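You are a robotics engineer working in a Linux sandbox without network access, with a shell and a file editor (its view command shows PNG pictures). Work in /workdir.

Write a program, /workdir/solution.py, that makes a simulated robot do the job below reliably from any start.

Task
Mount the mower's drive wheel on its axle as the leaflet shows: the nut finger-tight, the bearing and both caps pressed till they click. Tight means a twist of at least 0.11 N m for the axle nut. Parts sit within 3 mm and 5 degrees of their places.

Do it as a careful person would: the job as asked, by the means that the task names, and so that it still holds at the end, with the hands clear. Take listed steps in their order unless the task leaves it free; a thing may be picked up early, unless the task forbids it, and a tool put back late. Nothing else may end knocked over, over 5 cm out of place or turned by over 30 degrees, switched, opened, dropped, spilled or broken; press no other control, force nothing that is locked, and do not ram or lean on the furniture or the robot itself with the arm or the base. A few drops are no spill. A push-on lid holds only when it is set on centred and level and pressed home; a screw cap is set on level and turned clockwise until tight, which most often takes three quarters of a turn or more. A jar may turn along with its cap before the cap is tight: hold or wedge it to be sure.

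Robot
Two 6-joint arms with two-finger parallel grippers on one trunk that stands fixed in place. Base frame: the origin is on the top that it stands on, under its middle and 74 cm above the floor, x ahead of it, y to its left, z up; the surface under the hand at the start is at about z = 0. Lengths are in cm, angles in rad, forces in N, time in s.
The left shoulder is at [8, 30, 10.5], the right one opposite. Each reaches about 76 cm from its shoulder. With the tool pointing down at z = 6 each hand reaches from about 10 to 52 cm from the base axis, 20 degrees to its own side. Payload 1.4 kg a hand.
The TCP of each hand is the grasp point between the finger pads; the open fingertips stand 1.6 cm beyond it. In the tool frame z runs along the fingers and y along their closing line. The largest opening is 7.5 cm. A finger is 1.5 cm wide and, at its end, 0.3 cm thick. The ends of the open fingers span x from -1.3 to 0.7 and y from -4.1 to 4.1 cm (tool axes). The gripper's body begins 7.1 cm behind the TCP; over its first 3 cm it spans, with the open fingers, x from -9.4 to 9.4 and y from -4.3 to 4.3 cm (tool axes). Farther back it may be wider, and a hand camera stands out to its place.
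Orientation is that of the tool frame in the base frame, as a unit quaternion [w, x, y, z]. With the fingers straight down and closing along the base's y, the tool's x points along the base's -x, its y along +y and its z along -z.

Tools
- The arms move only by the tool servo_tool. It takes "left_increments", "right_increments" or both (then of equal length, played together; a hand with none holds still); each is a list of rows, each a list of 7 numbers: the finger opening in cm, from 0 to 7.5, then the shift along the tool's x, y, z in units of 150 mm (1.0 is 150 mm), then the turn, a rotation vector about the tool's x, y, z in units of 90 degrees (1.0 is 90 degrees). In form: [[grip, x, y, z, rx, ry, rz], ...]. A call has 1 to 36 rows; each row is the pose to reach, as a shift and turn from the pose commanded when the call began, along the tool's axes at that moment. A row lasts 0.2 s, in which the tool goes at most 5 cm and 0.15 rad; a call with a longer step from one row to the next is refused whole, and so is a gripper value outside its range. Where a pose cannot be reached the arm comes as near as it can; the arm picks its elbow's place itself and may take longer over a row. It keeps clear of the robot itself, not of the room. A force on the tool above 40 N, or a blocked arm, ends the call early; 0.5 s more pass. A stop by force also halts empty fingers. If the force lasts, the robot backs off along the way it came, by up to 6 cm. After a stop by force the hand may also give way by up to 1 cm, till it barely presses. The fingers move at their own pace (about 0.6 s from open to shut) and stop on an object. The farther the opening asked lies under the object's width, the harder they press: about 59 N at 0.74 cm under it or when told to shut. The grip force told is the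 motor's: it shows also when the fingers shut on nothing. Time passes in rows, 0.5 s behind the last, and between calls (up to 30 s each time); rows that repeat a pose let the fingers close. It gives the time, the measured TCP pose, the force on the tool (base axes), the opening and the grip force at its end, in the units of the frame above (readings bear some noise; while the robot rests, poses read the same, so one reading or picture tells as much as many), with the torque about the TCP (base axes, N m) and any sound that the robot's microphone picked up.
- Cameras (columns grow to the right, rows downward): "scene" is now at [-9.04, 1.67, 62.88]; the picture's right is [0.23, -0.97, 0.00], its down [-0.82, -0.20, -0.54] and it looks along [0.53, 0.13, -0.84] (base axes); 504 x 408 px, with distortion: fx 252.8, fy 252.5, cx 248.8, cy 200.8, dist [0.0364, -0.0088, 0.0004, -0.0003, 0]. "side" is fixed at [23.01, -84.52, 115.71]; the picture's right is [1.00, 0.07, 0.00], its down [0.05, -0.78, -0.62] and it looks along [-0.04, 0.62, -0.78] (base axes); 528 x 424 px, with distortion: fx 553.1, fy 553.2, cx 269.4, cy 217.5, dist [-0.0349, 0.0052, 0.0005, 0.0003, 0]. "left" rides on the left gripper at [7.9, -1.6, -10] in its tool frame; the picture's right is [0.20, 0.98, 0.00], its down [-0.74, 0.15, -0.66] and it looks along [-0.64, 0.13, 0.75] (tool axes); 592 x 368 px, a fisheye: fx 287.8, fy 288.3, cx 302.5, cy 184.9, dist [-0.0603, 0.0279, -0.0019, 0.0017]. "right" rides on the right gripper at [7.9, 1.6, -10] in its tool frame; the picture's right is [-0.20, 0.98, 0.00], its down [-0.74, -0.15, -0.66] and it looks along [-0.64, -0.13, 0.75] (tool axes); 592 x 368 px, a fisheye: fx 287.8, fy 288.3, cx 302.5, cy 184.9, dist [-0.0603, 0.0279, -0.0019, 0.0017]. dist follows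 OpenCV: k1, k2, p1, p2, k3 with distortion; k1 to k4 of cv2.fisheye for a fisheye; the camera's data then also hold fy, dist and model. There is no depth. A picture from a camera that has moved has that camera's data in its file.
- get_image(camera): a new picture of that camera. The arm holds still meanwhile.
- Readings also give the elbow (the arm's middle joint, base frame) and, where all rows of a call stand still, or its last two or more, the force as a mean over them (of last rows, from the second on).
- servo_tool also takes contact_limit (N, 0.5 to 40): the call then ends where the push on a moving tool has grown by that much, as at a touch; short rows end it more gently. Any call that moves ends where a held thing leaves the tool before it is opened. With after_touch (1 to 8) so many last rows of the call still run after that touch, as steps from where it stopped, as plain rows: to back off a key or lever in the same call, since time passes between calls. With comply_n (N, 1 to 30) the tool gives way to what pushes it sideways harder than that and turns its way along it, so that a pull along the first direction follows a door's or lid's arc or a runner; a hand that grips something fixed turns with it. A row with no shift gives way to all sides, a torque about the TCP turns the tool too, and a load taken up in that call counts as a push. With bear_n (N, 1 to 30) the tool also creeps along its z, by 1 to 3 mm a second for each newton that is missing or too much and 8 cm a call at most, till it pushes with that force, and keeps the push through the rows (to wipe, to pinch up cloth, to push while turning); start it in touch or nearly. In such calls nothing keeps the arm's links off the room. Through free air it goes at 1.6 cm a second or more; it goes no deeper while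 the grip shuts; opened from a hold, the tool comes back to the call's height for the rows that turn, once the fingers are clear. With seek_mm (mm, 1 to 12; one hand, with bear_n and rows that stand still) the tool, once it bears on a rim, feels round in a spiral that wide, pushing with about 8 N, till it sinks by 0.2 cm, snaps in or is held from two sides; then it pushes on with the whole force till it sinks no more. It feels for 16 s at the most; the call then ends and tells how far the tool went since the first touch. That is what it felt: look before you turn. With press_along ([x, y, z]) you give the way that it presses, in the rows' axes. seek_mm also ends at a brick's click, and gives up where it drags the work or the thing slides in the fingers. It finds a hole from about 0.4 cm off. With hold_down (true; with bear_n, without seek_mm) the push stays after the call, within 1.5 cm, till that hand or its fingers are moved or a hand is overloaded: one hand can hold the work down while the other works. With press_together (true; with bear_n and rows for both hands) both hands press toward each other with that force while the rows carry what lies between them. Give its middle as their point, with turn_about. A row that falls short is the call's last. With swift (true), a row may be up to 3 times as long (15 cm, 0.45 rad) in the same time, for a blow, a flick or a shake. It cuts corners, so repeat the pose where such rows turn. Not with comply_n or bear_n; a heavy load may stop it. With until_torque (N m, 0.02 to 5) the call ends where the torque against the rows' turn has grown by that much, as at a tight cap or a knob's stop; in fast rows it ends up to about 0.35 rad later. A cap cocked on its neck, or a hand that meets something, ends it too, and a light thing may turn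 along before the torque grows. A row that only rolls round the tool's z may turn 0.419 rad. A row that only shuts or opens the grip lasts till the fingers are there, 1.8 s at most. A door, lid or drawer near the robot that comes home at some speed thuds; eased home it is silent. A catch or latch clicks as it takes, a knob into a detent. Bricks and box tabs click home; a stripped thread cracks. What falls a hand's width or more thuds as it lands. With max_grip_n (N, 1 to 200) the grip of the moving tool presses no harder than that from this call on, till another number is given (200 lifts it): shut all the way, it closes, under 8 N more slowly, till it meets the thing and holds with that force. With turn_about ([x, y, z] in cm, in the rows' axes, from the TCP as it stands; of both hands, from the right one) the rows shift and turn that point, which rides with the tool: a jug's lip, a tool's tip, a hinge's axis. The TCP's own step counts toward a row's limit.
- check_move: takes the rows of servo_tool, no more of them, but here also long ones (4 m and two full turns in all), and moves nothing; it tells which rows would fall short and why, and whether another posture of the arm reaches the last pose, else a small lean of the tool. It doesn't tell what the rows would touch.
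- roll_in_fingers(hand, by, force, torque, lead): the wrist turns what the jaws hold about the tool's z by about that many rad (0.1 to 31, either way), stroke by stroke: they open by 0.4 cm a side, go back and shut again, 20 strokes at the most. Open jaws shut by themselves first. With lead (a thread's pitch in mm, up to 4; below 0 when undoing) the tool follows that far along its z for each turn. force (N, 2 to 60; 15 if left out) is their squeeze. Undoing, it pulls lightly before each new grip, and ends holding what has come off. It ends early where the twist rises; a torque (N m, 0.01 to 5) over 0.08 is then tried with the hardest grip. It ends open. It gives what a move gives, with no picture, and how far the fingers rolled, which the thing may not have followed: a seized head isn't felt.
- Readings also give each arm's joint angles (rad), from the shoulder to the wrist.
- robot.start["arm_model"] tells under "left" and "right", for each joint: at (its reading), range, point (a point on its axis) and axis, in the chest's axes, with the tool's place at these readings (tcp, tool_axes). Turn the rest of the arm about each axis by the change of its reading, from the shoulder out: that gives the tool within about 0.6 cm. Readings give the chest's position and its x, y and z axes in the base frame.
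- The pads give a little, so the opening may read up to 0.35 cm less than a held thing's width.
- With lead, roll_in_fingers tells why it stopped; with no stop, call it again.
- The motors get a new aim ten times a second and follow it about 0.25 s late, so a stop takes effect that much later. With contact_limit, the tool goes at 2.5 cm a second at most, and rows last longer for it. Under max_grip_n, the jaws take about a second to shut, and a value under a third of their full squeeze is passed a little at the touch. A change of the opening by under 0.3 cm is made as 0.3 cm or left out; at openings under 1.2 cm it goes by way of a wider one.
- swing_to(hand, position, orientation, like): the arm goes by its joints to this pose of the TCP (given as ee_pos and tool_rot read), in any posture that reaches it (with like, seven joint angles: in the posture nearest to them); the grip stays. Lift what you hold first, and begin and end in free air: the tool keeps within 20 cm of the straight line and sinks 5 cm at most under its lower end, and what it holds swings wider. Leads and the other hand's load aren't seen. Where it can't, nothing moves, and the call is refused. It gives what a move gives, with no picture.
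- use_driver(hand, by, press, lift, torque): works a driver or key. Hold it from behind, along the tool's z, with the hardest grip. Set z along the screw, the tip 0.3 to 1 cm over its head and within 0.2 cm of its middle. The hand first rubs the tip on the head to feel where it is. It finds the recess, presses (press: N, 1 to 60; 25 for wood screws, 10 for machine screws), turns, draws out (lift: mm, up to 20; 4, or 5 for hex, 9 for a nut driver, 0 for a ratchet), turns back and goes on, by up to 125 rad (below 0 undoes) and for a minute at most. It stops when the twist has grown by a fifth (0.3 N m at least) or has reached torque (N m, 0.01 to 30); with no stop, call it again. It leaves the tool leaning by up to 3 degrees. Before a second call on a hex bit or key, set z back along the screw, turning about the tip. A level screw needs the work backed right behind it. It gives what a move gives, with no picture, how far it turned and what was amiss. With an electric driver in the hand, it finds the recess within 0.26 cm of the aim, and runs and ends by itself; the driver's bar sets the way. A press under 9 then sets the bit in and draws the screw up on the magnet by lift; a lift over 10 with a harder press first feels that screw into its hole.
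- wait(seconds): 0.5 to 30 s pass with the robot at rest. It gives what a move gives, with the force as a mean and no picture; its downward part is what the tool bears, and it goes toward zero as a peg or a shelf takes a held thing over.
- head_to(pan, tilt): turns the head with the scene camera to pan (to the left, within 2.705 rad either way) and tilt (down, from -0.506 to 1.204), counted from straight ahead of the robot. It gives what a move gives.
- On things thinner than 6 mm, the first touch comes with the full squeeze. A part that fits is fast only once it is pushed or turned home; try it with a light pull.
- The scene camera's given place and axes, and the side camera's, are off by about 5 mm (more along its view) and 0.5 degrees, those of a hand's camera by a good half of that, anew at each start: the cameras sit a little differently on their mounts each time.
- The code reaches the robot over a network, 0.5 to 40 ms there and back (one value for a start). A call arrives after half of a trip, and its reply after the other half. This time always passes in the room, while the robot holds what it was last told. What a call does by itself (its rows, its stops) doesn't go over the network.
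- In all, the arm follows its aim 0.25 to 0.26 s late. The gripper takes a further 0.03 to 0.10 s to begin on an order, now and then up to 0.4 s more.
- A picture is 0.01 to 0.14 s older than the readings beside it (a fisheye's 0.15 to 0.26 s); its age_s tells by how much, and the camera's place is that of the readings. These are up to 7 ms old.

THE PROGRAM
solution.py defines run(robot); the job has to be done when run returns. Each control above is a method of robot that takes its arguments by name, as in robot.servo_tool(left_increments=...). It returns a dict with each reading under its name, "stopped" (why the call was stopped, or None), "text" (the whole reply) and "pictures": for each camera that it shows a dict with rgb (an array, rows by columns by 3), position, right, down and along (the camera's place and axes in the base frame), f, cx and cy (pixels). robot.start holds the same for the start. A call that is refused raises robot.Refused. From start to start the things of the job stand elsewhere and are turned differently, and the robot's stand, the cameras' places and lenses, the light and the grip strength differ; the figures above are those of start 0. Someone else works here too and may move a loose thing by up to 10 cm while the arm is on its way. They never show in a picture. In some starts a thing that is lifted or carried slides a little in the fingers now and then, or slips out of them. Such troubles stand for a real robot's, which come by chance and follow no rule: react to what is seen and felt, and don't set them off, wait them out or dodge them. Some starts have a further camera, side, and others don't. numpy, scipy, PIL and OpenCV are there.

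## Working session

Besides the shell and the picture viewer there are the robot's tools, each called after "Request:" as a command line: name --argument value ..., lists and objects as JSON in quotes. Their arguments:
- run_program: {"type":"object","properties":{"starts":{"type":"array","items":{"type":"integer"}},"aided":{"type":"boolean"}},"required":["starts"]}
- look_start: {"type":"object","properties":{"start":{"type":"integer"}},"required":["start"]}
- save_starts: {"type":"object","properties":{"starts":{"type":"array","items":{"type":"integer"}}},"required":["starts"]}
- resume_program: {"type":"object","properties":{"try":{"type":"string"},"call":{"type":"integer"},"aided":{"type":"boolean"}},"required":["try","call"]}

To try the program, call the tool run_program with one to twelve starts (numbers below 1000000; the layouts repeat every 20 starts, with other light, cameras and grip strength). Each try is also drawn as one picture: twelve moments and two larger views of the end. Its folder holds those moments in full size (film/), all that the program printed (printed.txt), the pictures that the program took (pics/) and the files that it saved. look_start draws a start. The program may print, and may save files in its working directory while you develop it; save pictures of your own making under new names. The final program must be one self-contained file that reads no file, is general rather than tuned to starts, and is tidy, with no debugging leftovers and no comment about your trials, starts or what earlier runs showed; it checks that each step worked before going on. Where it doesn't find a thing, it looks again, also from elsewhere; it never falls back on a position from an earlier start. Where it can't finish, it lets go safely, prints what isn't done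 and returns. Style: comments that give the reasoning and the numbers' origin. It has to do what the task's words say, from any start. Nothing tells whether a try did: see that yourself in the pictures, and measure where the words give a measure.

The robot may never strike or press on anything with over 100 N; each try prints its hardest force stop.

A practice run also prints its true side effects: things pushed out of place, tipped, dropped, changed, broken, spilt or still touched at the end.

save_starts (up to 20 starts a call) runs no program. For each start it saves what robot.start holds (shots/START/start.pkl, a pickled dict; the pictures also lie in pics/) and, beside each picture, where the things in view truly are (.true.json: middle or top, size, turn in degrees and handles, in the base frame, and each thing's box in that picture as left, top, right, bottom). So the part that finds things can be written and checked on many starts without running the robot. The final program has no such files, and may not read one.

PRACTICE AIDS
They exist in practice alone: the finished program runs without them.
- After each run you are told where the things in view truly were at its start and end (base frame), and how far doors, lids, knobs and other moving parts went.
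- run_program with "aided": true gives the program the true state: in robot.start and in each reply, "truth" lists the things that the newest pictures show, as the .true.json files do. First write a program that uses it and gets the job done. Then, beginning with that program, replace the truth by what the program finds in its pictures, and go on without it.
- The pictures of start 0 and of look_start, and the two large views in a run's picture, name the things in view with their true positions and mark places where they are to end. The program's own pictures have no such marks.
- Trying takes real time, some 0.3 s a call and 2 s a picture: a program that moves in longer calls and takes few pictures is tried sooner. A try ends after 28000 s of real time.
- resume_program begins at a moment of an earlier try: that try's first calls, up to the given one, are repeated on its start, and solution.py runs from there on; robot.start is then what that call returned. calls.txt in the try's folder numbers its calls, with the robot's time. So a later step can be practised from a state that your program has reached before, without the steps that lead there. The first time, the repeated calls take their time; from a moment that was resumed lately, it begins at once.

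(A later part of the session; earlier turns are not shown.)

```bash
cd /workdir && cat src/e_finding.py src/f_bench.py
```

```text
# ---------------------------------------------------------------- finding things by their colour

STEP = 2 * CELL
GRID = np.stack(np.meshgrid(*(c + STEP * np.arange(n // 2) for c, n in zip(MAP_CORNER, MAP_SHAPE)), 0., indexing='ij'), -1)[:, :, 0]
# Each part's mean colour against the wood (see Plan), and how far that varies with view and gloss.
COLOURS = {SHIELD: ((-.21, -.20, -.45), (.04, .04, .15)), GEAR: ((-.17, -.15, -.3), (.05, .05, .25)),
           PINION_CAP: ((.3, .52, .25), (.13, .22, .22)), WHEEL: ((-.22, -.19, .53), (.05, .05, .22)),
           BEARING: ((-.17, -.14, .12), (.04, .04, .24)), NUT: ((0., .48, -.14), (.06, .17, .3)),
           HUB_CAP: ((1.05, -.21, -.15), (.25, .08, .4))}


def ramp(value, zero, one):
    return np.clip((value - zero) / (one - zero), 0, 1)


def mean_over(values, weights, inner, outer):
    """Weighted mean over a ring (radii in cm) round each cell, and the share of the ring that had weight."""
    a = STEP * np.arange(-int(outer / STEP) - 1, int(outer / STEP) + 2)
    r = np.hypot(a, a[:, None])
    kernel = ramp(r, outer + STEP / 2, outer - STEP / 2) * (ramp(r, inner - STEP / 2, inner + STEP / 2) if inner else 1)
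    kernel, weights = np.float32(kernel / kernel.sum()), np.float32(weights)
    share = cv2.filter2D(weights, -1, kernel)
    return cv2.filter2D(values * weights[..., None], -1, kernel) / np.maximum(share, .02)[..., None], share


def peaks(values, apart):
    return values >= cv2.dilate(np.float32(values), np.ones((2 * int(apart / STEP) + 1,) * 2)) - 1e-6


class Plan:
    """A picture laid flat on the bench.

    Colours are logarithms (red over green, green over blue, brightness) counted from those of the
    bare wood, which makes them independent of the light and of the camera's colour cast."""

    def __init__(self, cam, known=()):
        self.cam, self.eye = cam, cam.pose[:3, 3]
        light = np.log(cv2.GaussianBlur(cam.rgb, (0, 0), 1.2 if cam.fisheye else .6) + 4)
        tones = np.dstack([light[..., 0] - light[..., 1], light[..., 1] - light[..., 2], light.mean(-1)])
        uv = cam.project(GRID)
        self.seen = cam.sees(uv) & (norm(GRID - self.eye, axis=-1) < 2.6 * self.eye[2])
        self.seen &= sample(cam.cover(known), uv, cv2.INTER_NEAREST) == 0
        # The wood is the reddest large surface before the robot.
        ahead = sample(tones, uv)[self.seen & (norm(GRID - (10, 0, 0), axis=-1) < 62) & (GRID[..., 0] > -10)]
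        if len(ahead):
            tones -= np.median(ahead[ahead[:, 0] > np.percentile(ahead[:, 0], 90) - .15], axis=0)
        self.tones = sample(tones, uv)
        # Grey things and walls lie 0.2 under the wood in red; the pegboard is 0.2 yellower.
        red, yellow, _ = cv2.split(cv2.GaussianBlur(tones, (0, 0), 1.))
        pegboard = cv2.GaussianBlur((yellow - red).clip(-.2, .25), (0, 0), 2.5) > .105
        self.wood_pixels = np.uint8((red > -.125) & (red < .2) & (np.abs(yellow - red) < .2) & ~pegboard)
        self.wood = self.seen & (sample(self.wood_pixels, uv, cv2.INTER_NEAREST) > 0)

    def beneath(self, cell, height):
        """The place (x, y) of something this high that covers a cell."""
        return (self.eye + (cell - self.eye) * (1 - height / self.eye[2]))[..., :2]

    def spots(self, part):
        """Patches of the part's size and colour with wood round them, as (likeness, place)."""
        colour, give = np.array(COLOURS[part])
        height = part.height * (1 if part is WHEEL else .6)      # the wheel shows by its light top
        radius = part.radius / (1 - height / self.eye[2])
        inside, visible = mean_over(self.tones, self.seen, 0, .8 * radius)
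        clear = radius + .6 * part.height + .5
        around, wood = mean_over(self.tones, self.wood, clear, clear + 2)
        wood += .75 * (1 - mean_over(self.tones, self.seen, clear, clear + 2)[1])    # what is hidden may be wood
        seen, wanted = (inside - around) / give, colour / give
        strength = seen @ wanted / (wanted @ wanted)
        likeness = ramp(wood, .5, .97) * ramp(visible, .3, .85) * ramp(strength, .3, .6)
        likeness *= np.exp(-((seen - wanted) ** 2).sum(-1) / 10)
        found = peaks(strength * (likeness > .03), part.radius + 1) & (likeness > .03)
        return list(zip(likeness[found], self.beneath(GRID[found], height)))

    def board(self):
        """The best fit of the base round the reddest patches: one of them is its arm."""
        red = mean_over(self.tones * self.seen[..., None], np.ones_like(self.seen), 0, 4.5)[0][..., 0]
        found = peaks(red, 5) & (red > .1)
        tries = []
        for middle in self.beneath(GRID[found][np.argsort(-red[found])[:4]], ARM_TOP):
            for yaw in rad(np.arange(0, 360, 4)):
                T = flat(*middle, yaw) @ flat(-SHAFT_X / 2, 0)
                tries.append(scan(self.cam, T, base_edges(self.cam.eye(T)), lattice(1.6, .4)))
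        if tries:
            return Fit(self.cam, base_edges, max(tries, key=lambda t: t[0])[1], np.r_[1, 1, .01, rad([.05, .05, 3])], (3, 2, 1.5))


def map_clutter(plans, bodies):
    """How high the things on and round the bench may be, leaving out these known bodies.

    A ray that ends on wood met nothing on its way, so whatever stands on a cell ends under the
    lowest such ray. What is out of sight is taken to be free over a cell, and for a whole cell to
    be like the nearest one in sight."""
    levels = np.array([0, 1, 2, 3.5, 5, 7, 9, 12, 15, 19, 24, 30, 38, 50])
    seen, free = np.zeros((2, len(levels) - 1) + GRID.shape[:2], bool)
    for plan in plans:
        # Small patches of wood colour are pictures on a leaflet or glints on a can.
        _, labels, sizes, _ = cv2.connectedComponentsWithStats(cv2.morphologyEx(plan.wood_pixels, cv2.MORPH_OPEN, np.ones((4, 4))))
        bare = np.uint8((labels > 0) & (sizes[labels, cv2.CC_STAT_AREA] > 500)) | plan.cam.cover(bodies)
        for k, z in enumerate(levels[:-1]):
            uv = plan.cam.project(GRID + z * UP)
            sees = plan.cam.sees(uv)
            seen[k] |= sees
            free[k] |= sees & (sample(bare, uv, cv2.INTER_NEAREST) > 0)
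    heights = levels[np.logical_and.accumulate(seen & ~free).sum(0)]
    heights = heights[tuple(distance_transform_edt(~seen[0], return_distances=False, return_indices=True))]
    heights = cv2.morphologyEx(np.float32(heights), cv2.MORPH_OPEN, np.ones((2, 2)))       # drops specks of grain
    return heights.repeat(2, 0).repeat(2, 1)


# ---------------------------------------------------------------- what is on the bench

LOOSE = np.r_[[1.] * 3, [rad(3)] * 3]            # how far a fit may move a thing that is only roughly known
SURE = np.r_[[.15] * 3, [rad(.4)] * 3]           # ... and one that is known from the calibrated arm
CONVINCING = .72                                 # likeness in colour that the leaflet's pictures of the parts do not reach
FITS = .55                                       # share of edges that a true fit has; on bare wood it is 0.2


def outward(arm, bearing, radius, z, turn=np.eye(4)):
    """A tool pose this far out from the arm's foot, with the least lean that reaches it, or None."""
    T = flat(*arm.foot, bearing) @ frame((radius, 0, z)) @ turn @ DOWN
    poses = leaned(T, np.array(bearing), rad(np.arange(0, 60, 4)))
    reached = arm.reach(poses)[1] > .06
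    return poses[reached.argmax()] if reached.any() else None


def locate(cam, part, pose, reach, turns=(0,), heights=(0,), give=.3):
    """Fits a part that stands level within `reach` of a pose, turned and raised by about one of these amounts."""
    pose = scan(cam, pose, part.edges(cam.eye(pose)), lattice(reach, max(.07, reach / 30), heights))[1]
    tries = [scan(cam, T, part.edges(cam.eye(T)), lattice(.21, .07)) for T in spun(pose, np.array(turns))]
    return Fit(cam, part.edges, max(tries, key=lambda t: t[0])[1], np.r_[[give] * 3, rad([.5, .5, 4 if part.repeat else .01])])


class Bench:
    """The robot with what it knows of the bench: the base, the parts and the room to move."""

    def __init__(self, robot):
        self.robot, self.reply, self.clicks = robot, robot.start, 0
        self.arms = [Arm(self, side, robot.start) for side in ('left', 'right')]
        self.main = self.busy = None     # the arm that mounts; the arm that is not parked
        self.base = None
        self.last_look = None            # the main arm's angles, and the base's pose before its camera then
        self.places, self.mounted = {}, set()                # where the loose parts lie; those that are on their seats
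        self.sightings = {part: [] for part in PARTS}        # (likeness, place) from all pictures
        self.misses = {part: [] for part in PARTS}           # places where a close look did not find it
        self.overview, self.movables = [], []                # the head's first pictures and the parts in them
        self.clutter = np.zeros(MAP_SHAPE, np.float32)
        self.bare = np.zeros(GRID.shape[:2], bool)           # where wood has been seen

    def call(self, name, **arguments):
        try:
            reply = getattr(self.robot, name)(**arguments)
        except self.robot.Refused as refusal:
            raise Trouble(f'{name} was refused: {refusal}') from None
        if 'left_ee_pos' in reply:
            self.reply = reply
        self.note(name, arguments, reply)  # DBG
        self.clicks += 'snap' in str(reply.get('heard'))
        return reply

    def seat(self, part):
        """Where a part belongs. Counting from the last close look takes out the arm's error thereabouts."""
        base = self.main.camera_pose(self.last_look[0]) @ self.last_look[1] if self.last_look else self.base.pose
        return base @ part.place

    def fixtures(self):
        """Bodies of the low, fixed things: the feet of pole and arms, the base and what is mounted on it."""
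        bodies = [np.r_[ring(6, 0), ring(5, 2)]] + [box((-4.7, 4.7), (-10.5, 10.5), (0, .5)) + (*arm.foot, 0) for arm in self.arms]
        if self.base:
            bodies += [put(self.base.pose, body) for body in (
                box(BOARD_X, BOARD_Y, (0, BOARD_TOP)), np.r_[ring(.6, 0), ring(.6, AXLE_TOP)],
                ring(.6, SHAFT_TOP) + (SHAFT_X, 0, 0), ring(1.6, BOARD_TOP + 1.6) + (3.4, -11.3, 0))]    # the last: the lever's knob
        return bodies + [body for part in self.mounted for body in part.bodies(self.base.pose @ part.place)]

    def heights(self, arm, without=None):
        """The height map of all that this arm has to keep clear of."""
        other, = (a for a in self.arms if a is not arm)
        bodies = self.fixtures() + other.bodies()[:3 if other is self.busy else None]        # a busy arm will be parked first
        bodies += [ring(5, 15) + (*arm.foot, 0), box((-16, 0), (-2, 2), [50])]     # with the pole
        bodies += [body for part, place in self.places.items() if part is not without for body in part.bodies(place.pose)]
        heights = self.clutter.copy()
        for body in bodies:
            paint(heights, body)
        return heights

    def park(self, arm):
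        """Draws an arm in and turns it as far to its own side as the room allows."""
        heights, points = self.heights(arm), hand_points(arm.grip)
        poses = np.array([outward(arm, np.sign(arm.foot[1]) * rad(a), 20, 15) for a in range(75, -1, -15)])
        travel(arm, poses[(overlap(swollen(heights, 3.5), poses, points) + np.arange(6) / 10).argmin()], heights)
        self.busy = None

    def use(self, arm):
        """Gives one arm the bench: the other stands aside."""
        if self.busy not in (arm, None):
            self.park(self.busy)
        self.busy = arm

    # ---- finding things

    def look_around(self):
        for pan in (0, .8, -.8):
            self.call('head_to', pan=pan, tilt=.95)
            cam = Camera(self.call('get_image', camera='scene')['pictures']['scene'])
            cam.hide(body for arm in self.arms for body in arm.bodies(.7))
            self.record(None, cam)  # DBG
            yield cam

    def look_everywhere(self):
        """Pictures from ever more places: from the hand as it is, from the head, then from both hands all round."""
        if self.busy:
            yield self.busy.look()
            self.park(self.busy)
        yield from self.look_around()
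        for arm in self.arms:
            heights = self.heights(arm)
            for bearing in np.sign(arm.foot[1]) * rad([60, 30, 0, -35, -70, -105]):
                goal = outward(arm, bearing, 20, 16)
                if goal is not None and overlap(swollen(heights, 2), goal, hand_points(7.5)) == 0:
                    self.use(arm)
                    arm.grip = 7.5
                    travel(arm, goal, self.heights(arm))
                    yield arm.look()
        if self.busy:
            self.park(self.busy)
        yield from self.look_around()

    def search(self, cam):
        """Notes whatever looks like a part in a picture."""
        plan = Plan(cam, self.fixtures())
        self.bare |= plan.wood
        for part in PARTS:
            if part not in self.mounted:
                self.sightings[part] += [(likeness, at) for likeness, at in plan.spots(part)
                                         if min(norm(at - arm.foot) for arm in self.arms) < 64]
        return plan

    def best_guess(self, part):
        """The likeliest sighting; one that another part fits better or that was tried in vain counts less."""
        def worth(likeness, at):
            rivals = {other for other in PARTS if other is not part and other not in self.mounted
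                      for l, p in self.sightings[other] if l > likeness and norm(p - at) < 1.5}
            taken = any(norm(self.places[other].at[:2] - at) < 2 for other in rivals if other in self.places)
            return likeness * (.5 if taken else .8 if rivals else 1) * .5 ** sum(norm(p - at) < 2 for p in self.misses[part])
        return max(((worth(*s), s[1]) for s in self.sightings[part]), key=lambda s: s[0], default=(0, None))

    def believe(self, part, at):
        self.log('believe', part.name, np.round(at, 1), round(self.best_guess(part)[0], 2))  # DBG
        self.places[part] = Place(*at)
        self.movables += part.bodies(flat(*at), 1.)

    def find(self, part):
        """Settles on a place for a part. A weak sighting will do only after a look from everywhere."""
        if part in self.places:
            return
        pictures = self.look_everywhere()
        while self.best_guess(part)[0] < CONVINCING and (cam := next(pictures, None)):
            self.search(cam)
        worth, at = self.best_guess(part)
        if worth < .05:
            raise Trouble(f'the {part.name} is nowhere to be seen')
        self.believe(part, at)
        self.clutter = map_clutter(self.overview, self.fixtures() + self.movables)

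    def take_stock(self):
        for part in PARTS:
            worth, at = self.best_guess(part)
            if worth > CONVINCING and part not in self.places:
                self.believe(part, at)
        self.clutter = map_clutter(self.overview, self.fixtures() + self.movables)

    def survey(self):
        """Maps the bench with the arms in two postures, finds the base, and calibrates both arms on it."""
        self.overview, views = [self.search(cam) for cam in self.look_around()], []
        self.take_stock()
        for arm in self.arms:            # each arm hides its own corner from the head, so it looks there before it parks
            side = np.sign(arm.foot[1])
            travel(arm, outward(arm, side * rad(-15), 20, 16, flat(0, 0, side * rad(70))), self.heights(arm))
            views.append((arm, arm.look()))
            self.search(views[-1][1])
            self.take_stock()
            self.park(arm)
        self.overview += [self.search(cam) for cam in self.look_around()]
        for cam in chain([self.overview[i].cam for i in (3, 4, 5, 0, 1, 2)], self.look_everywhere()):
            fit = Plan(cam).board()
            if fit and fit.share > .7 and fit.seen > .7:
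                break
        else:
            raise Trouble('the base with the axle is nowhere to be seen')
        self.show(cam, 'board', fit)  # DBG
        # From here on all places are counted as this picture has them.
        self.base = Place(*fit.pose[:2, 3], yaw_of(fit.pose), spread=(.05, .05, rad(1), .01))
        self.take_stock()
        other, self.main = sorted(self.arms, key=lambda arm: -norm(arm.foot - self.base.at[:2]))
        views += self.measure_arm(other, Place(*self.base.at, spread=self.base.spread))
        views += self.measure_arm(self.main, self.base)
        # With the base masked out and the arms calibrated, all pictures are gone through once more.
        self.sightings, self.places, self.movables = {part: [] for part in PARTS}, {}, []
        self.overview = [self.search(plan.cam) for plan in self.overview]
        for arm, cam in views:
            self.search(arm.placed(cam))
        self.take_stock()

    # ---- close looks

    def measure_arm(self, arm, base):
        """Looks at the base from several sides to learn how the arm differs from its readings; gives the pictures."""
        self.use(arm)
        heights, cams, axle = self.heights(arm), [], base.pose[:3, 3]
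        distance = norm(axle[:2] - arm.foot)
        for back, aside, z, yaw, lean, tip in ((0, 0, 15, 0, 0, 0), (5, 0, 20, 0, 25, 0), (0, 5, 14, -20, 0, 12),
                                               (0, 0, 13.5, -70, 0, 0), (10, 0, 12, 0, 0, 0), (0, 0, 13.5, 70, 0, 0)):
            turn = frame((0, aside, 0), rad([-tip, -lean, 0])) @ flat(0, 0, rad(yaw) * (1 if distance < 42 else .5))
            goal = outward(arm, arm.bearing(axle), max(min(distance, 38) - back, 17), z, turn)
            if goal is None or overlap(swollen(heights, 1.5), goal, hand_points(7.5)) > 0:
                continue
            travel(arm, goal, heights)
            cam = arm.look()
            cams.append(cam)
            wide = not arm.views
            # An error of place shifts the base along the bench, one of angle (up to 9 degrees at first) across the view.
            view = axle - cam.pose[:3, 3]
            across = lattice(.16 if wide else .05, .007) @ np.linalg.svd(view[None])[2][::-1] * norm(view)
            shifts = np.r_[lattice(5. if wide else 1.6, .2), across]
            tries = [scan(cam, base.pose @ flat(0, 0, yaw), base_edges(cam.eye(base.pose)), shifts, 2)
                     for yaw in rad([-9, -6, -3, 0, 3, 6, 9] if wide else [-1.5, 1.5])]
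            fit = Fit(cam, base_edges, max(tries, key=lambda t: t[0])[1], LOOSE, (8, 6, 4, 3, 2, 1.5))
            self.show(cam, 'base', fit)  # DBG
            if fit.share > .68 and fit.seen > .4:
                arm.learn(cam, fit, base)
                self.see_fingers(arm, cam)
                arm.calibrate()
        if arm is self.main and not arm.views:
            raise Trouble('the hand camera does not make out the base')
        return [(arm, cam) for cam in cams]

    def see_fingers(self, arm, cam):
        """The fingers' outline tells how the camera really sits on its mount."""
        cam.hidden[:] = 0
        model = finger_edges(cam.opening)
        start = scan(cam, cam.tool, model, lattice(.7, .05, (-.5, -.25, 0, .25, .5)))[1]
        fit = Fit(cam, lambda eye: model, start, np.r_[[.3] * 3, [rad(.1)] * 3])
        self.show(cam, 'fingers', fit)  # DBG
        if fit.share > .65:
            arm.learn(cam, fit, None)

    def sight(self, arm, part, first):
        """Checks that a loose part lies under the hand and corrects its place; tells whether its turn was made out."""
        cam, place = arm.look(), self.places[part]
        if first:
            heights = np.arange(-.8, 1.3, .4) if part.radius > 5 else [0]      # a wide part shows an error of height, too
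            fit = locate(cam, part, place.pose, 2.3 + part.radius / 4, np.arange(0, part.repeat + .01, rad(5)), heights)
        else:
            fit = locate(cam, part, place.pose, .5)
        self.show(cam, part.name, fit)  # DBG
        if fit.share < FITS or fit.seen < .4:
            self.misses[part].append(self.places.pop(part).at[:2])
            self.search(cam)
            raise Trouble(f'the {part.name} is not where it was seen')
        if first:
            place = self.places[part] = Place(*fit.pose[:2, 3], yaw_of(fit.pose))
        arm.learn(cam, fit, place)
        arm.calibrate()
        # The side hole scores over 0.3 in the light, the bare disc up to 0.15. If unseen, it lies beyond the fingers.
        if first and part is SHIELD and scan(cam, fit.pose, SIDE_HOLE, lattice(.14, .07))[0] < .25:
            self.places[part] = Place(*place.at[:2], yaw_of(cam.tool) + np.pi)
            return False
        return True

    def see_load(self, arm, cam, sideways=.05):
        """Where the part really sits in the fingers: it may have slid, most likely downward."""
        part, pose = arm.load, cam.tool @ arm.hold
        if not arm.holds:
            raise Trouble(f"the {part.name} is not gripped: the opening is {arm.read('opening')} cm")
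        spread = np.r_[sideways, sideways, .15, rad([1, 1, 3 if part.repeat else .01])]
        slid = scan(cam, pose, part.edges(cam.eye(pose)), np.outer(np.arange(-.8, .2, .04), UP))[1]
        fit = max((Fit(cam, part.edges, start, spread) for start in (pose, slid)), key=lambda fit: fit.share)
        self.log('  load moved', np.round(twist(inv(pose) @ fit.pose) * [1, 1, 1, 57.3, 57.3, 57.3], 2), 'opening', cam.opening)  # DBG
        self.show(cam, 'held ' + part.name, fit)  # DBG
        if fit.share > .4:
            arm.hold = inv(cam.tool) @ fit.pose

    def see_assembly(self, cam, doubtful=None):
        """Learns from a picture how the base (or the wheel that covers it) really stands before the main hand."""
        arm = self.main
        if arm.load:
            cam.hide(arm.load.bodies(cam.tool @ arm.hold, .1))
        place, edges, above = np.eye(4), base_edges, PARTS
        if WHEEL in self.mounted and WHEEL is not doubtful:
            place, edges, above = WHEEL.place, WHEEL.edges, [BEARING, NUT, HUB_CAP]
            cam.hide([put(self.base.pose, np.r_[ring(.7, AXLE_TOP - 2), ring(.7, AXLE_TOP)])])
        cam.hide(body for part in above if part in self.mounted for body in part.bodies(self.seat(part), .15))
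        fit = Fit(cam, edges, self.base.pose @ place, SURE, (6, 4, 3, 2, 1.5))
        self.log('  seat moved', np.round(twist(inv(self.base.pose @ place) @ fit.pose) * [1, 1, 1, 57.3, 57.3, 57.3], 2), fit.agree.sum())  # DBG
        self.show(cam, 'seat', fit)  # DBG
        if fit.share > .5 and fit.agree.sum() > 25:
            self.last_look = cam.angles, inv(cam.pose) @ fit.pose @ inv(place)
```

```bash
cd /workdir && cat src/g_job.py
```

```text
# ---------------------------------------------------------------- the job

ATTEMPTS = 7                         # for each part
PITCH, NUT_TURNS = .15, 6            # the nut runs free for six turns, then stops hard
TIGHT = .33                          # N m as read: three times what is asked, as up to 0.1 of it is the wrist's friction


def grasp_pose(tips, yaw, lean=0.):
    """The tool in a part's frame: fingertips astride its axis at this height, tipped about the closing line."""
    yaw, lean = np.broadcast_arrays(yaw, lean)
    tips = frame(np.multiply.outer(tips + .65 * np.abs(np.sin(lean)), UP), np.multiply.outer(yaw, UP))
    return tips @ frame(turn=np.multiply.outer(lean, [0, -1, 0])) @ DOWN @ frame(-TIP * UP)


def cheapest(options, price):
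    return options[np.unravel_index(price.argmin(), price.shape)]


def ranked(options, price, count=30):
    """The cheapest few that can be done at all, as (price, option)."""
    order = zip(*np.unravel_index(np.argsort(price, axis=None)[:count], price.shape))
    return [(price[i], options[i]) for i in order if np.isfinite(price[i])]


def strain(arm, poses, rises, heights, points):
    """A price for working at these tool poses and the given heights above them: joints near their ends, little room."""
    q, room = arm.reach(np.stack([raised(poses, rise) for rise in rises]))
    price = np.where(room.min(0) > .02, 1 / (room.min(0).clip(0) + .05) + 1.5 * np.abs(q[0, ..., 5]), np.inf)
    can = np.isfinite(price)
    for margin, weight in ((.25, 100), (1., 12), (2.5, 1.5)):
        price[can] += weight * overlap(swollen(heights, margin), poses[can], points)
    return price


class Job(Bench):
    def __init__(self, robot):
        super().__init__(robot)
        self.nut_turns = NUT_TURNS       # those still to go
        self.ready = False               # whether the held part is gripped so that it can be mounted
        self.tries = 0                   # how often the present part has been set on
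        self.done = []

    def seat_strain(self, part, tools):
        return strain(self.main, tools, (0, AXLE_TOP + 1 - part.seat), self.heights(self.main, part), hand_points(part.opening - 1))

    # ---- fetching a part

    def grasps(self, arm, part):
        """The ways to grip a part (by lean and by turn) with the price of picking it up so."""
        leans = rad([0, 8, 16, 24, 32, 40, 48, -12, -24])[:, None]
        yaws = np.pi / 2 + np.arange(0, 2 * np.pi - .01, np.pi / 3 if part is NUT else np.pi / 12)      # the nut by its flats
        grasps = grasp_pose(part.tips, yaws, leans)
        points = np.r_[hand_points(part.opening), np.linspace(TIP * UP, MOUNTS[arm.side][:3, 3], 12)]      # with the line of sight
        price = strain(arm, self.places[part].pose @ grasps, (0, part.height - part.tips + 3), self.heights(arm, part), points)
        if part is SHIELD:               # its side hole is to show, not to lie behind the fingers or in their shadow
            price += 10 * ramp(np.abs(wrap(yaws)), rad(100), rad(60))
        return grasps, price + np.degrees(np.abs(leans)) / 3

    def leeway(self, part, at):
        """How much more room than the hand needs will be left at a place once shield and wheel overhang the board."""
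        needs = {SHIELD: 0, WHEEL: SHIELD.radius, GEAR: SHIELD.radius + 3, PINION_CAP: SHIELD.radius + 3}.get(part, WHEEL.radius + 5)
        return norm(at - self.base.at[:2], axis=-1) - part.radius - needs

    def spare_places(self, arm, part):
        """Free patches of bench where the main arm can work with its fingers straight down, with their prices."""
        spots = lattice(42, 3)[:, :2] + self.main.foot
        distance = norm(spots - self.main.foot, axis=1)
        free = np.uint8(self.heights(arm, part) == 0) & cv2.dilate(np.uint8(self.bare), np.ones((3, 3))).repeat(2, 0).repeat(2, 1)
        room = CELL * cv2.distanceTransform(free, cv2.DIST_L2, 5)[cells(spots)] - part.radius
        good = (distance > 19) & (distance < 41) & (spots[:, 0] > 6 + part.radius) & (room > 1.2) & (self.leeway(part, spots) > 1)
        price = np.abs(distance - 27) / 2 + 1.5 * (6 - room).clip(0) + norm(spots - self.base.at[:2], axis=1) / 5
        if arm is self.main:             # the middle of the bench is kept free for handing over
            price += 5 * (np.abs(spots[:, 1]) < 14)
        else:
            good &= norm(spots - arm.foot, axis=1) < 48
        best = np.flatnonzero(good)[np.argsort(price[good])[:40]]
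        return frame(np.c_[spots, 0 * distance][best]), price[best]

    def options(self, part, arms, direct):
        """Ways to take a part, the best first: (price, grasp, arm, whether the grasp is fit for mounting).

        `direct` demands such a grasp or rules it out (None: as it suits)."""
        later = []
        if self.main in arms and direct is not False:
            grasps, price = self.grasps(self.main, part)
            placing = self.seat_strain(part, self.seat(part) @ grasps)
            placing -= np.nan_to_num(placing[:3].min(), posinf=0)
            # Only the shield must go on at one turn; the nut is turned with the fingers straight down.
            price = price + (placing if part is SHIELD else placing.min(1, keepdims=True))
            price[1 if part is NUT else 3:] = np.inf
            for option in ranked(grasps, price):
                if option[0] < 25:
                    yield *option, self.main, True
                else:
                    later.append((*option, self.main, True))
        for arm in [] if direct else arms:
            grasps, price = self.grasps(arm, part)
            spots, comfort = self.spare_places(arm, part)
            putting = strain(arm, spots[:, None, None] @ grasps[:, ::2], (0, 3), self.heights(arm, part), hand_points(part.opening))
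            price = price + (putting.min(2) + comfort[:, None]).min(0, initial=np.inf)[:, None]
            later += [(*option, arm, False) for option in ranked(grasps, price)]
        yield from sorted(later, key=lambda option: option[0])

    def choose(self, part, arms, direct):
        for price, grasp, arm, ready in self.options(part, arms, direct):
            if arm.allowed(self.places[part].pose @ grasp):
                self.log('choose', part.name, round(price), arm.side, ready, 'lean', round(np.degrees(np.arccos(-grasp[2, 2].clip(-1, 1)))))  # DBG
                return arm, grasp, ready
        self.misses[part].append(self.places.pop(part).at[:2])
        raise Trouble(f'the {part.name} lies out of reach')

    def take(self, part, direct=None):
        """Picks a part up with the hand that suits."""
        self.find(part)
        above = part.height - part.tips + .7             # the fingertips clear its top
        arm, grasp, _ = self.choose(part, [arm for arm in self.arms if arm.views], direct)
        self.use(arm)
        arm.grip = part.opening
        for _ in range(3):
            travel(arm, raised(self.places[part].pose @ grasp, above + 2.3), self.heights(arm))
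            known = self.sight(arm, part, True)
            _, grasp, self.ready = self.choose(part, [arm], direct)
            if known:
                break
        else:
            raise Trouble(f'the turn of the {part.name} is not to be made out')
        travel(arm, raised(self.places[part].pose @ grasp, above + 1), self.heights(arm))
        arm.settle(raised(self.places[part].pose @ grasp, above), .2, 2)
        self.sight(arm, part, False)
        self.pick(arm, part, grasp)

    def fetch(self, part):
        """Gets a part into the main hand, if need be by way of a spare place."""
        self.take(part)
        if not self.ready:
            self.put_down(self.busy)
            self.use(self.main)
            self.take(part, True)

    def make_room(self, part):
        """Lays a part farther off if it would be shut in where it lies."""
        if self.busy and self.busy.load:
            return self.put_down(self.busy)
        self.find(part)
        if self.leeway(part, self.places[part].at[:2]) < 0:
            self.take(part, False)
            self.put_down(self.busy)

    def pick(self, arm, part, grasp):
        place = self.places[part]
        arm.settle(place.pose @ grasp, .1)
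        arm.fingers(0)
        arm.load, arm.hold = part, inv(arm.pose) @ place.pose
        self.see_load(arm, arm.look(), .2)
        del self.places[part]
        for seen in self.sightings.values():
            seen[:] = [s for s in seen if norm(s[1] - place.at[:2]) > part.radius + 1]
        self.sightings[part].clear()
        arm.lift(3)
        self.see_load(arm, arm.look())

    def let_go(self, arm, rise):
        arm.fingers(arm.read('opening') + 1.3)
        arm.load = None
        arm.lift(rise)

    def put_down(self, arm):
        """Lays the held part on a spare place."""
        part, heights = arm.load, self.heights(arm)
        spots, price = self.spare_places(arm, part)
        targets = spun(spots[:, None], rad(np.arange(0, 360, 20)))
        price = price[:, None] + strain(arm, targets @ inv(arm.hold), (0, 3), heights, hand_points(part.opening))
        if part is SHIELD:               # turned about as it will be mounted
            price += 2 * np.abs(wrap(yaw_of(targets) - self.base.at[2]))
        target = next((T for _, T in ranked(targets, price) if arm.allowed(T @ inv(arm.hold))), None)
        if target is None:
            raise Trouble(f'there is no room to put the {part.name} down')
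        travel(arm, raised(target @ inv(arm.hold), 2.5), heights)
        self.see_load(arm, arm.look())
        self.lower(arm, target, [1.3, .6], True)
        self.lower(arm, target, [-.3])
        pose = arm.pose @ arm.hold
        self.places[part] = Place(*pose[:2, 3], yaw_of(pose))
        self.let_go(arm, part.height - part.tips + 2.5)

    # ---- setting a part on

    def lower(self, arm, seat, heights, steer=False):
        """Takes the held part down through these heights over a seat; gives the height that it got to."""
        for height in heights:
            goal = seat @ frame(height * UP) @ inv(arm.hold)
            arm.line(goal, .5, rest=1)
            self.log(f'  lower {height:.2f} at', np.round(twist(inv(seat) @ arm.pose @ arm.hold) * [1, 1, 1, 57.3, 57.3, 57.3], 2), 'F', arm.read('force'))  # DBG
            if steer:
                arm.steer(arm.reach(goal)[0], .6)
        return self.height(arm, seat)

    def height(self, arm, seat):
        return (inv(seat) @ arm.pose @ arm.hold)[2, 3]

    def hover(self, part):
        """Brings the held part over its seat, just clear of where it enters; gives that seat as the hand sees it."""
        arm, turn = self.main, 0.
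        if part is not SHIELD:
            turns = rad(np.arange(0, 360, 10))
            tools = spun(self.seat(part), turns) @ inv(arm.hold)
            price = self.seat_strain(part, tools)
            if part is NUT:              # with the wrist wound back for a long first stroke
                price -= 4 * arm.roll(tools).clip(None, 1.8)
            turn = cheapest(turns, price)
        over = max(part.entry + 2.2, AXLE_TOP + 1 - part.seat if part in (WHEEL, HUB_CAP) else 0)
        travel(arm, raised(spun(self.seat(part), turn), over) @ inv(arm.hold), self.heights(arm))
        # Going down in short steps keeps the joints' friction one-sided, so that it can be steered out.
        for gaps in ([1.7, 1.25, .9], [.6, .35]):
            cam = arm.look()
            self.see_load(arm, cam)
            self.see_assembly(cam)
            seat = spun(self.seat(part), turn)
            self.lower(arm, seat, part.entry + np.array(gaps), True)
        return seat

    def slide_on(self, seat, entry):
        """Takes the held part past the height where it enters; gives the seat as it then proved to be.

        The wrist is too soft to drag a part that sits on the rim, so it is lifted and tried a little aside."""
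        arm = self.main
        for i, aside in enumerate(seat @ frame(np.r_[[0 * UP], ring(.33, 0, 6)[[0, 3, 1, 4, 2, 5]]])):
            if i:
                self.lower(arm, aside, entry + np.array([.8, .55, .3]), True)
            if self.lower(arm, aside, [entry - .1, max(entry - 1.1, -.5)]) < entry - .5:
                return aside
        raise Trouble(f'the {arm.load.name} does not slide on')

    def wiggle(self, seat, aim, enough):
        """Lowers the held part; while it stays over `enough`, it is turned to and fro for hole or teeth to match."""
        arm = self.main
        height = self.lower(arm, seat, [aim])
        for turn in rad([3, 8]):
            if height > enough:
                arm.follow(arm.reach(spun(raised(seat, aim), turn * np.array([1, 0, -1, 0])) @ inv(arm.hold))[0], .2, .02, rest=1)
                height = self.height(arm, seat)
                self.log(f'  wiggle {turn:.2f} at', np.round(twist(inv(seat) @ arm.pose @ arm.hold) * [1, 1, 1, 57.3, 57.3, 57.3], 2), 'F', arm.read('force'))  # DBG
        if height > enough:
            raise Trouble(f'the {arm.load.name} stops {height:.1f} cm over its seat')

    def press(self):
        """Presses ever harder (the fits take 5 to 25 N) and tells whether it clicked."""
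        arm = self.main
        for force in (10, 16, 22, 28, 34):
            if self.clicks:
                break
            arm.bear(force)
            self.log('  press', force, np.round(twist(arm.pose), 2), 'F', arm.read('force'), arm.read('torque'), 'clicks', self.clicks)  # DBG
        arm.bear(1)
        return self.clicks > 0

    def set_on(self, part):
        """Puts the held part on its seat and lets go; the caps are pressed home in the same grip."""
        arm, seat = self.main, self.hover(part)
        self.clicks = 0
        if part.entry > .5 and part is not NUT:
            seat = self.slide_on(seat, part.entry)
        else:                            # these enter too little to tell it by their height
            self.lower(arm, seat, part.entry + np.array([0, -.4, -.9]))
        if part is NUT:
            return self.start_nut(seat)
        if part is SHIELD:               # its side hole has to pass over the shaft
            shaft = SHAFT_TOP - part.seat
            self.lower(arm, seat, shaft + np.array([1.5, .5, .2]), True)
            self.wiggle(seat, shaft - 1.1, shaft - .5)
        # The bearing is let go 0.6 cm early, where the fingertips meet the hub; it drops the rest.
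        rest = .6 if part is BEARING else 0
        self.wiggle(seat, rest - .6, rest + .5)
        if part in (PINION_CAP, HUB_CAP) and not self.press() and self.tries < 3:
            raise Trouble(f'the {part.name} does not click')
        self.let_go(arm, max(AXLE_TOP - part.seat, part.height) - part.tips - rest + 1.5)

    def inspect(self, part):
        """Looks at the assembly from over the axle; gives the part's pose if it is on its seat, else None."""
        arm = self.main
        self.use(arm)
        self.mounted.add(part)
        arm.grip = 7.5
        travel(arm, outward(arm, arm.bearing(self.base.pose[:3, 3]), norm(self.base.at[:2] - arm.foot), 13.5), self.heights(arm))
        cam = arm.look()
        self.see_assembly(cam, part)
        pose = self.seat(part)
        if part in (BEARING, NUT):       # these may still stand up to 1 cm high
            pose = scan(arm.placed(cam), pose, part.edges(cam.eye(pose)), np.outer(np.arange(0, 1.1, .04), UP))[1]
        fit = locate(arm.placed(cam), part, pose, .25, np.arange(0, part.repeat + .01, rad(5)) if part is not SHIELD else [0], give=.1)
        self.show(cam, 'seated ' + part.name, fit)  # DBG
        self.log('  seated', np.round(twist(inv(self.seat(part)) @ fit.pose) * [1, 1, 1, 57.3, 57.3, 57.3], 2))  # DBG
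        if fit.share > FITS:
            return fit.pose
        self.mounted.remove(part)

    def press_top(self, part):
        """Presses a seated part home with the fingertips, which for the bearing stand astride the axle."""
        arm, seat = self.main, self.seat(part)
        grasps = grasp_pose(part.height, rad(np.arange(0, 360, 10)))
        arm.hold = inv(cheapest(grasps, self.seat_strain(part, seat @ grasps)))
        arm.grip = 1.9 if part is BEARING else 0.
        travel(arm, raised(seat, 3) @ inv(arm.hold), self.heights(arm))
        self.lower(arm, seat, [2.3, 1.8, 1.3, .9], True)
        self.lower(arm, seat, [.3, -.6])
        clicked = self.press()
        arm.lift(3)
        if not clicked:
            raise Trouble(f'the {part.name} does not click')

    # ---- the nut

    def stroke(self, nut, start, end, pace=.12, **options):
        """Turns the hand about the nut's axis, clockwise from above for growing angles."""
        arm = self.main
        q, room = arm.reach(spun(nut, -np.linspace(start, end, 13)) @ inv(arm.hold))
        if room.min() < 0:
            raise Trouble('the wrist cannot turn so far')
        arm.follow(q, turn=pace, rest=1, **options)
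        self.log(f'  stroke {np.degrees(start):.0f} {np.degrees(end):.0f}', np.round(twist(inv(nut) @ arm.pose @ arm.hold) * [1, 1, 1, 57.3, 57.3, 57.3], 2), arm.read('force'), arm.read('torque'), arm.read('opening'), 'j5', np.round(arm.angles[5], 2), np.round((arm.aim - arm.angles)[5] * 1e3))  # DBG

    def start_nut(self, seat):
        """Gives the nut half a turn under a light push, and lets go once a light pull shows that it has caught."""
        arm = self.main
        nut = raised(seat, self.height(arm, seat))
        self.stroke(raised(nut, -.5), 0, np.pi)
        nut = spun(nut, -np.pi)
        if self.lower(arm, nut, [1.2]) > .45:
            raise Trouble('the axle nut has not caught its thread')
        self.lower(arm, nut, [0])
        self.let_go(arm, 2.5)
        self.nut_turns = NUT_TURNS - .5

    def tighten(self, seen):
        """Runs the nut down in strokes of a third of a turn, then draws it up by its torque."""
        arm, sweep, angle = self.main, rad(120), 0.
        arm.hold = inv(grasp_pose(NUT.tips + .05, np.pi / 2))
        flats = spun(self.seat(NUT), yaw_of(inv(self.seat(NUT)) @ seen) + rad(np.arange(0, 360, 60)))
        seat = cheapest(flats, np.abs(arm.roll(flats @ inv(arm.hold)) - sweep / 2))
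        nut = raised(seat, PITCH * max(self.nut_turns, 0))
        arm.grip = 3.3
        travel(arm, raised(nut, 2.5) @ inv(arm.hold), self.heights(arm))
        self.lower(arm, nut, [1.5, .7, 0], True)
        for _ in range(5 * NUT_TURNS):
            arm.fingers(0)
            if abs(arm.read('opening') - NUT.width) > .4:
                raise Trouble('the axle nut is not between the fingers')
            try:                         # the arm halts 0.25 s late, so the last turns go slowly
                self.stroke(raised(nut, -.15), angle, sweep, .12 if self.nut_turns > 1.9 else .03, until_torque=.15)
            except Trouble:
                if self.draw_up():
                    return self.let_go(arm, 3)
                angle = min(-yaw_of(inv(nut) @ arm.pose @ arm.hold), sweep)
                continue
            self.nut_turns, angle = self.nut_turns - 1 / 3, 0.
            nut = raised(seat, PITCH * max(self.nut_turns, 0))
            arm.fingers(3.3)
            self.stroke(nut, sweep, 0)
            arm.steer(arm.reach(nut @ inv(arm.hold))[0], .4)
        raise Trouble('the axle nut does not come tight')

    def draw_up(self):
        """Turns the gripped nut on in small steps, each worth 0.1 N m on a tight nut; tells whether it got tight."""
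        arm = self.main
        here, arm.lag = arm.pose, np.zeros(6)
        for angle in np.arange(2, 16) * .012:
            arm.follow([arm.reach(spun(here, angle))[0]], rest=3)
            self.log('  draw', round(angle, 3), arm.read('torque'), arm.read('opening'), np.round((arm.aim - arm.angles)[5] * 1e3))  # DBG
            if arm.read('torque')[2] > TIGHT and abs(arm.read('opening') - NUT.width) < .4:
                arm.follow([arm.angles], rest=1)
                return True
        return False

    # ---- the steps in their order

    def recover(self):
        """Gets the working hand free after a mishap, keeping a part only if it is well gripped."""
        arm = self.busy
        if arm is None:
            return
        arm.follow([arm.angles - arm.lag], rest=1)
        if not arm.holds:
            arm.load = None
            arm.fingers(max(arm.read('opening') + 1.3, 3))
        pose = arm.pose
        lowest = (pose @ arm.hold)[2, 3] if arm.load else pose[2, 3] - TIP
        at_axle = self.base and norm(pose[:2, 3] - self.base.at[:2]) < 7
        arm.lift(np.clip((AXLE_TOP + 1 if at_axle else 4) - lowest, .5, 8))

    def persist(self, step, part):
        """Repeats a step until it works. Each attempt begins from how things stand after the last."""
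        self.tries = self.clicks = 0
        for attempt in range(ATTEMPTS):
            try:
                if attempt:
                    self.recover()
                return step(part)
            except Trouble as trouble:
                print('Trouble:', trouble)
                self.log('TROUBLE', part.name, trouble)  # DBG
        raise Trouble(f'no attempt with the {part.name} worked')

    def mount(self, part):
        """One step of the leaflet."""
        if self.busy and self.busy.load and not self.ready:
            self.put_down(self.busy)
        pose = self.inspect(part) if self.tries and not self.main.load else None
        if pose is None:
            if not self.main.load:
                self.fetch(part)
            self.tries += 1
            self.ready = self.tries % 2 == 1             # after two tries in one grip it is gripped anew
            self.set_on(part)
            pose = self.inspect(part)
        if pose is None:
            raise Trouble(f'the {part.name} is not on its seat')
        if part is NUT:
            self.tighten(pose)
        elif part in (PINION_CAP, BEARING, HUB_CAP) and not self.clicks:
            self.press_top(part)
        self.done.append(part)

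    def withdraw(self):
        """Leaves the hands empty and clear of the work."""
        self.recover()
        if self.busy and self.busy.load:
            self.put_down(self.busy)
        if self.busy:
            self.park(self.busy)


def run(robot):
    job = Job(robot)
    try:
        job.survey()
        job.save('surveyed')  # DBG
        for part in (WHEEL, GEAR, PINION_CAP, BEARING, NUT, HUB_CAP):        # the wheel is tall enough to be in a hand's way
            job.persist(job.make_room, part)
        for part in PARTS:
            job.save('before_' + part.name.replace(' ', '_'))  # DBG
            job.persist(job.mount, part)
    except Trouble as trouble:
        print('Stopped:', trouble)
    try:
        job.withdraw()
    except Trouble as trouble:
        print('The hands could not be put away:', trouble)
    left = [part.name for part in PARTS if part not in job.done]
    print('Not mounted: ' + ', '.join(left) if left else 'The drive wheel is mounted.')
```

```bash
cd /workdir && cat dev/drv_full.py dev/ed.py dev/lg.sh build.py; ls dev; ls runs | tail -20; cat dev/t_far.py
```

```text
import sys
sys.path.insert(0,'/workdir/dev')
from dbg import *
ST['limit']=4500
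def sub(p,pairs):
    p='/workdir/src/'+p; s=open(p).read()
    for a,b in pairs:
        assert s.count(a)==1,(p,a,s.count(a))
        s=s.replace(a,b)
    open(p,'w').write(s)
def between(p,a,b,new):
    p='/workdir/src/'+p; s=open(p).read(); assert s.count(a)==1,(a,s.count(a)); i=s.index(a); j=s.index(b,i+1) if b else len(s)
    open(p,'w').write(s[:i]+new+s[j:])
#!/bin/bash
# lg.sh run from to [n]
grep -v -e "calibrate" -e "  fit .* held" -e " seat:" -e "stopped: None {}" /workdir/runs/$1/log.txt | cut -c1-${W:-190} | awk "/$2/,/${3:-zzzz}/" | head -${4:-70}
import glob,sys,re
src=''.join(open(f).read() for f in sorted(glob.glob('/workdir/src/[a-z]_*.py')))
open('/workdir/dev/core.py','w').write(src)
if 'final' in sys.argv:
    out=''.join(l for l in src.splitlines(True) if not l.rstrip().endswith('# DBG'))
    open('/workdir/solution.py','w').write(out)
__pycache__
armmask.py
cam.py
core.py
data.py
dbg.py
drv_full.py
dry.py
ed.py
edge.py
evalspots.py
ex.py
fallback1.py
geo_board.py
geo_board2.py
geo_finger.py
geo_parts.py
geo_s.py
geo_w2.py
hole.py
hull.py
kin.py
lg.sh
maps.py
mont.py
plans.py
sag.py
sag2.py
sag3.py
sag4.py
sig.py
sig2.py
t_far.py
views.pkl
031_start9
032_start12
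032_start2
032_start4
032_start5
032_start6
032_start9
033_start107
033_start108
034_start10
034_start108
034_start11
034_start13
034_start14
034_start15
034_start16
034_start17
034_start18
034_start19
034_start9
import sys; sys.path.insert(0,'/workdir/dev')
from dbg import *
def getcam(run,n):
    d=pickle.load(open(f'{run}/cams/{n:03d}.pkl','rb')); c=Camera.__new__(Camera); c.__dict__.update(d); c.rgb=c.rgb.astype(np.float32); c.hidden=np.zeros(c.rgb.shape[:2],np.uint8); return c
class J:
    def log(s,*a): print(*a)
run='/workdir/runs/032_start2'; st=pickle.load(open('/workdir/shots/2/start.pkl','rb')); j=J(); j.reply=st
arm=Arm(j,'right',st); base=Place(32.34,36.98,rad(.43),spread=(.05,.05,rad(1),.01)); axle=base.pose[:3,3]
for n in range(9,15):
    cam=arm.placed(getcam(run,n)); wide=not arm.views; t=time.time()
    view = axle - cam.pose[:3, 3]
    across = lattice(.16 if wide else .05, .007) @ np.linalg.svd(view[None])[2][::-1] * norm(view)
    shifts = np.r_[lattice(5. if wide else 1.6, .2), across]
    tries = [scan(cam, base.pose @ flat(0, 0, yaw), base_edges(cam.eye(base.pose)), shifts, 2) for yaw in rad([-9, -6, -3, 0, 3, 6, 9] if wide else [-1.5, 1.5])]
    fit = Fit(cam, base_edges, max(tries, key=lambda t: t[0])[1], LOOSE, (8, 6, 4, 3, 2, 1.5))
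    print(n,round(fit.share,2),round(fit.seen,2),(twist(fit.pose)*[1,1,1,57.3,57.3,57.3]).round(2),round(time.time()-t,1))
    if fit.share>.68 and fit.seen>.4: arm.learn(cam,fit,base); arm.calibrate()
```

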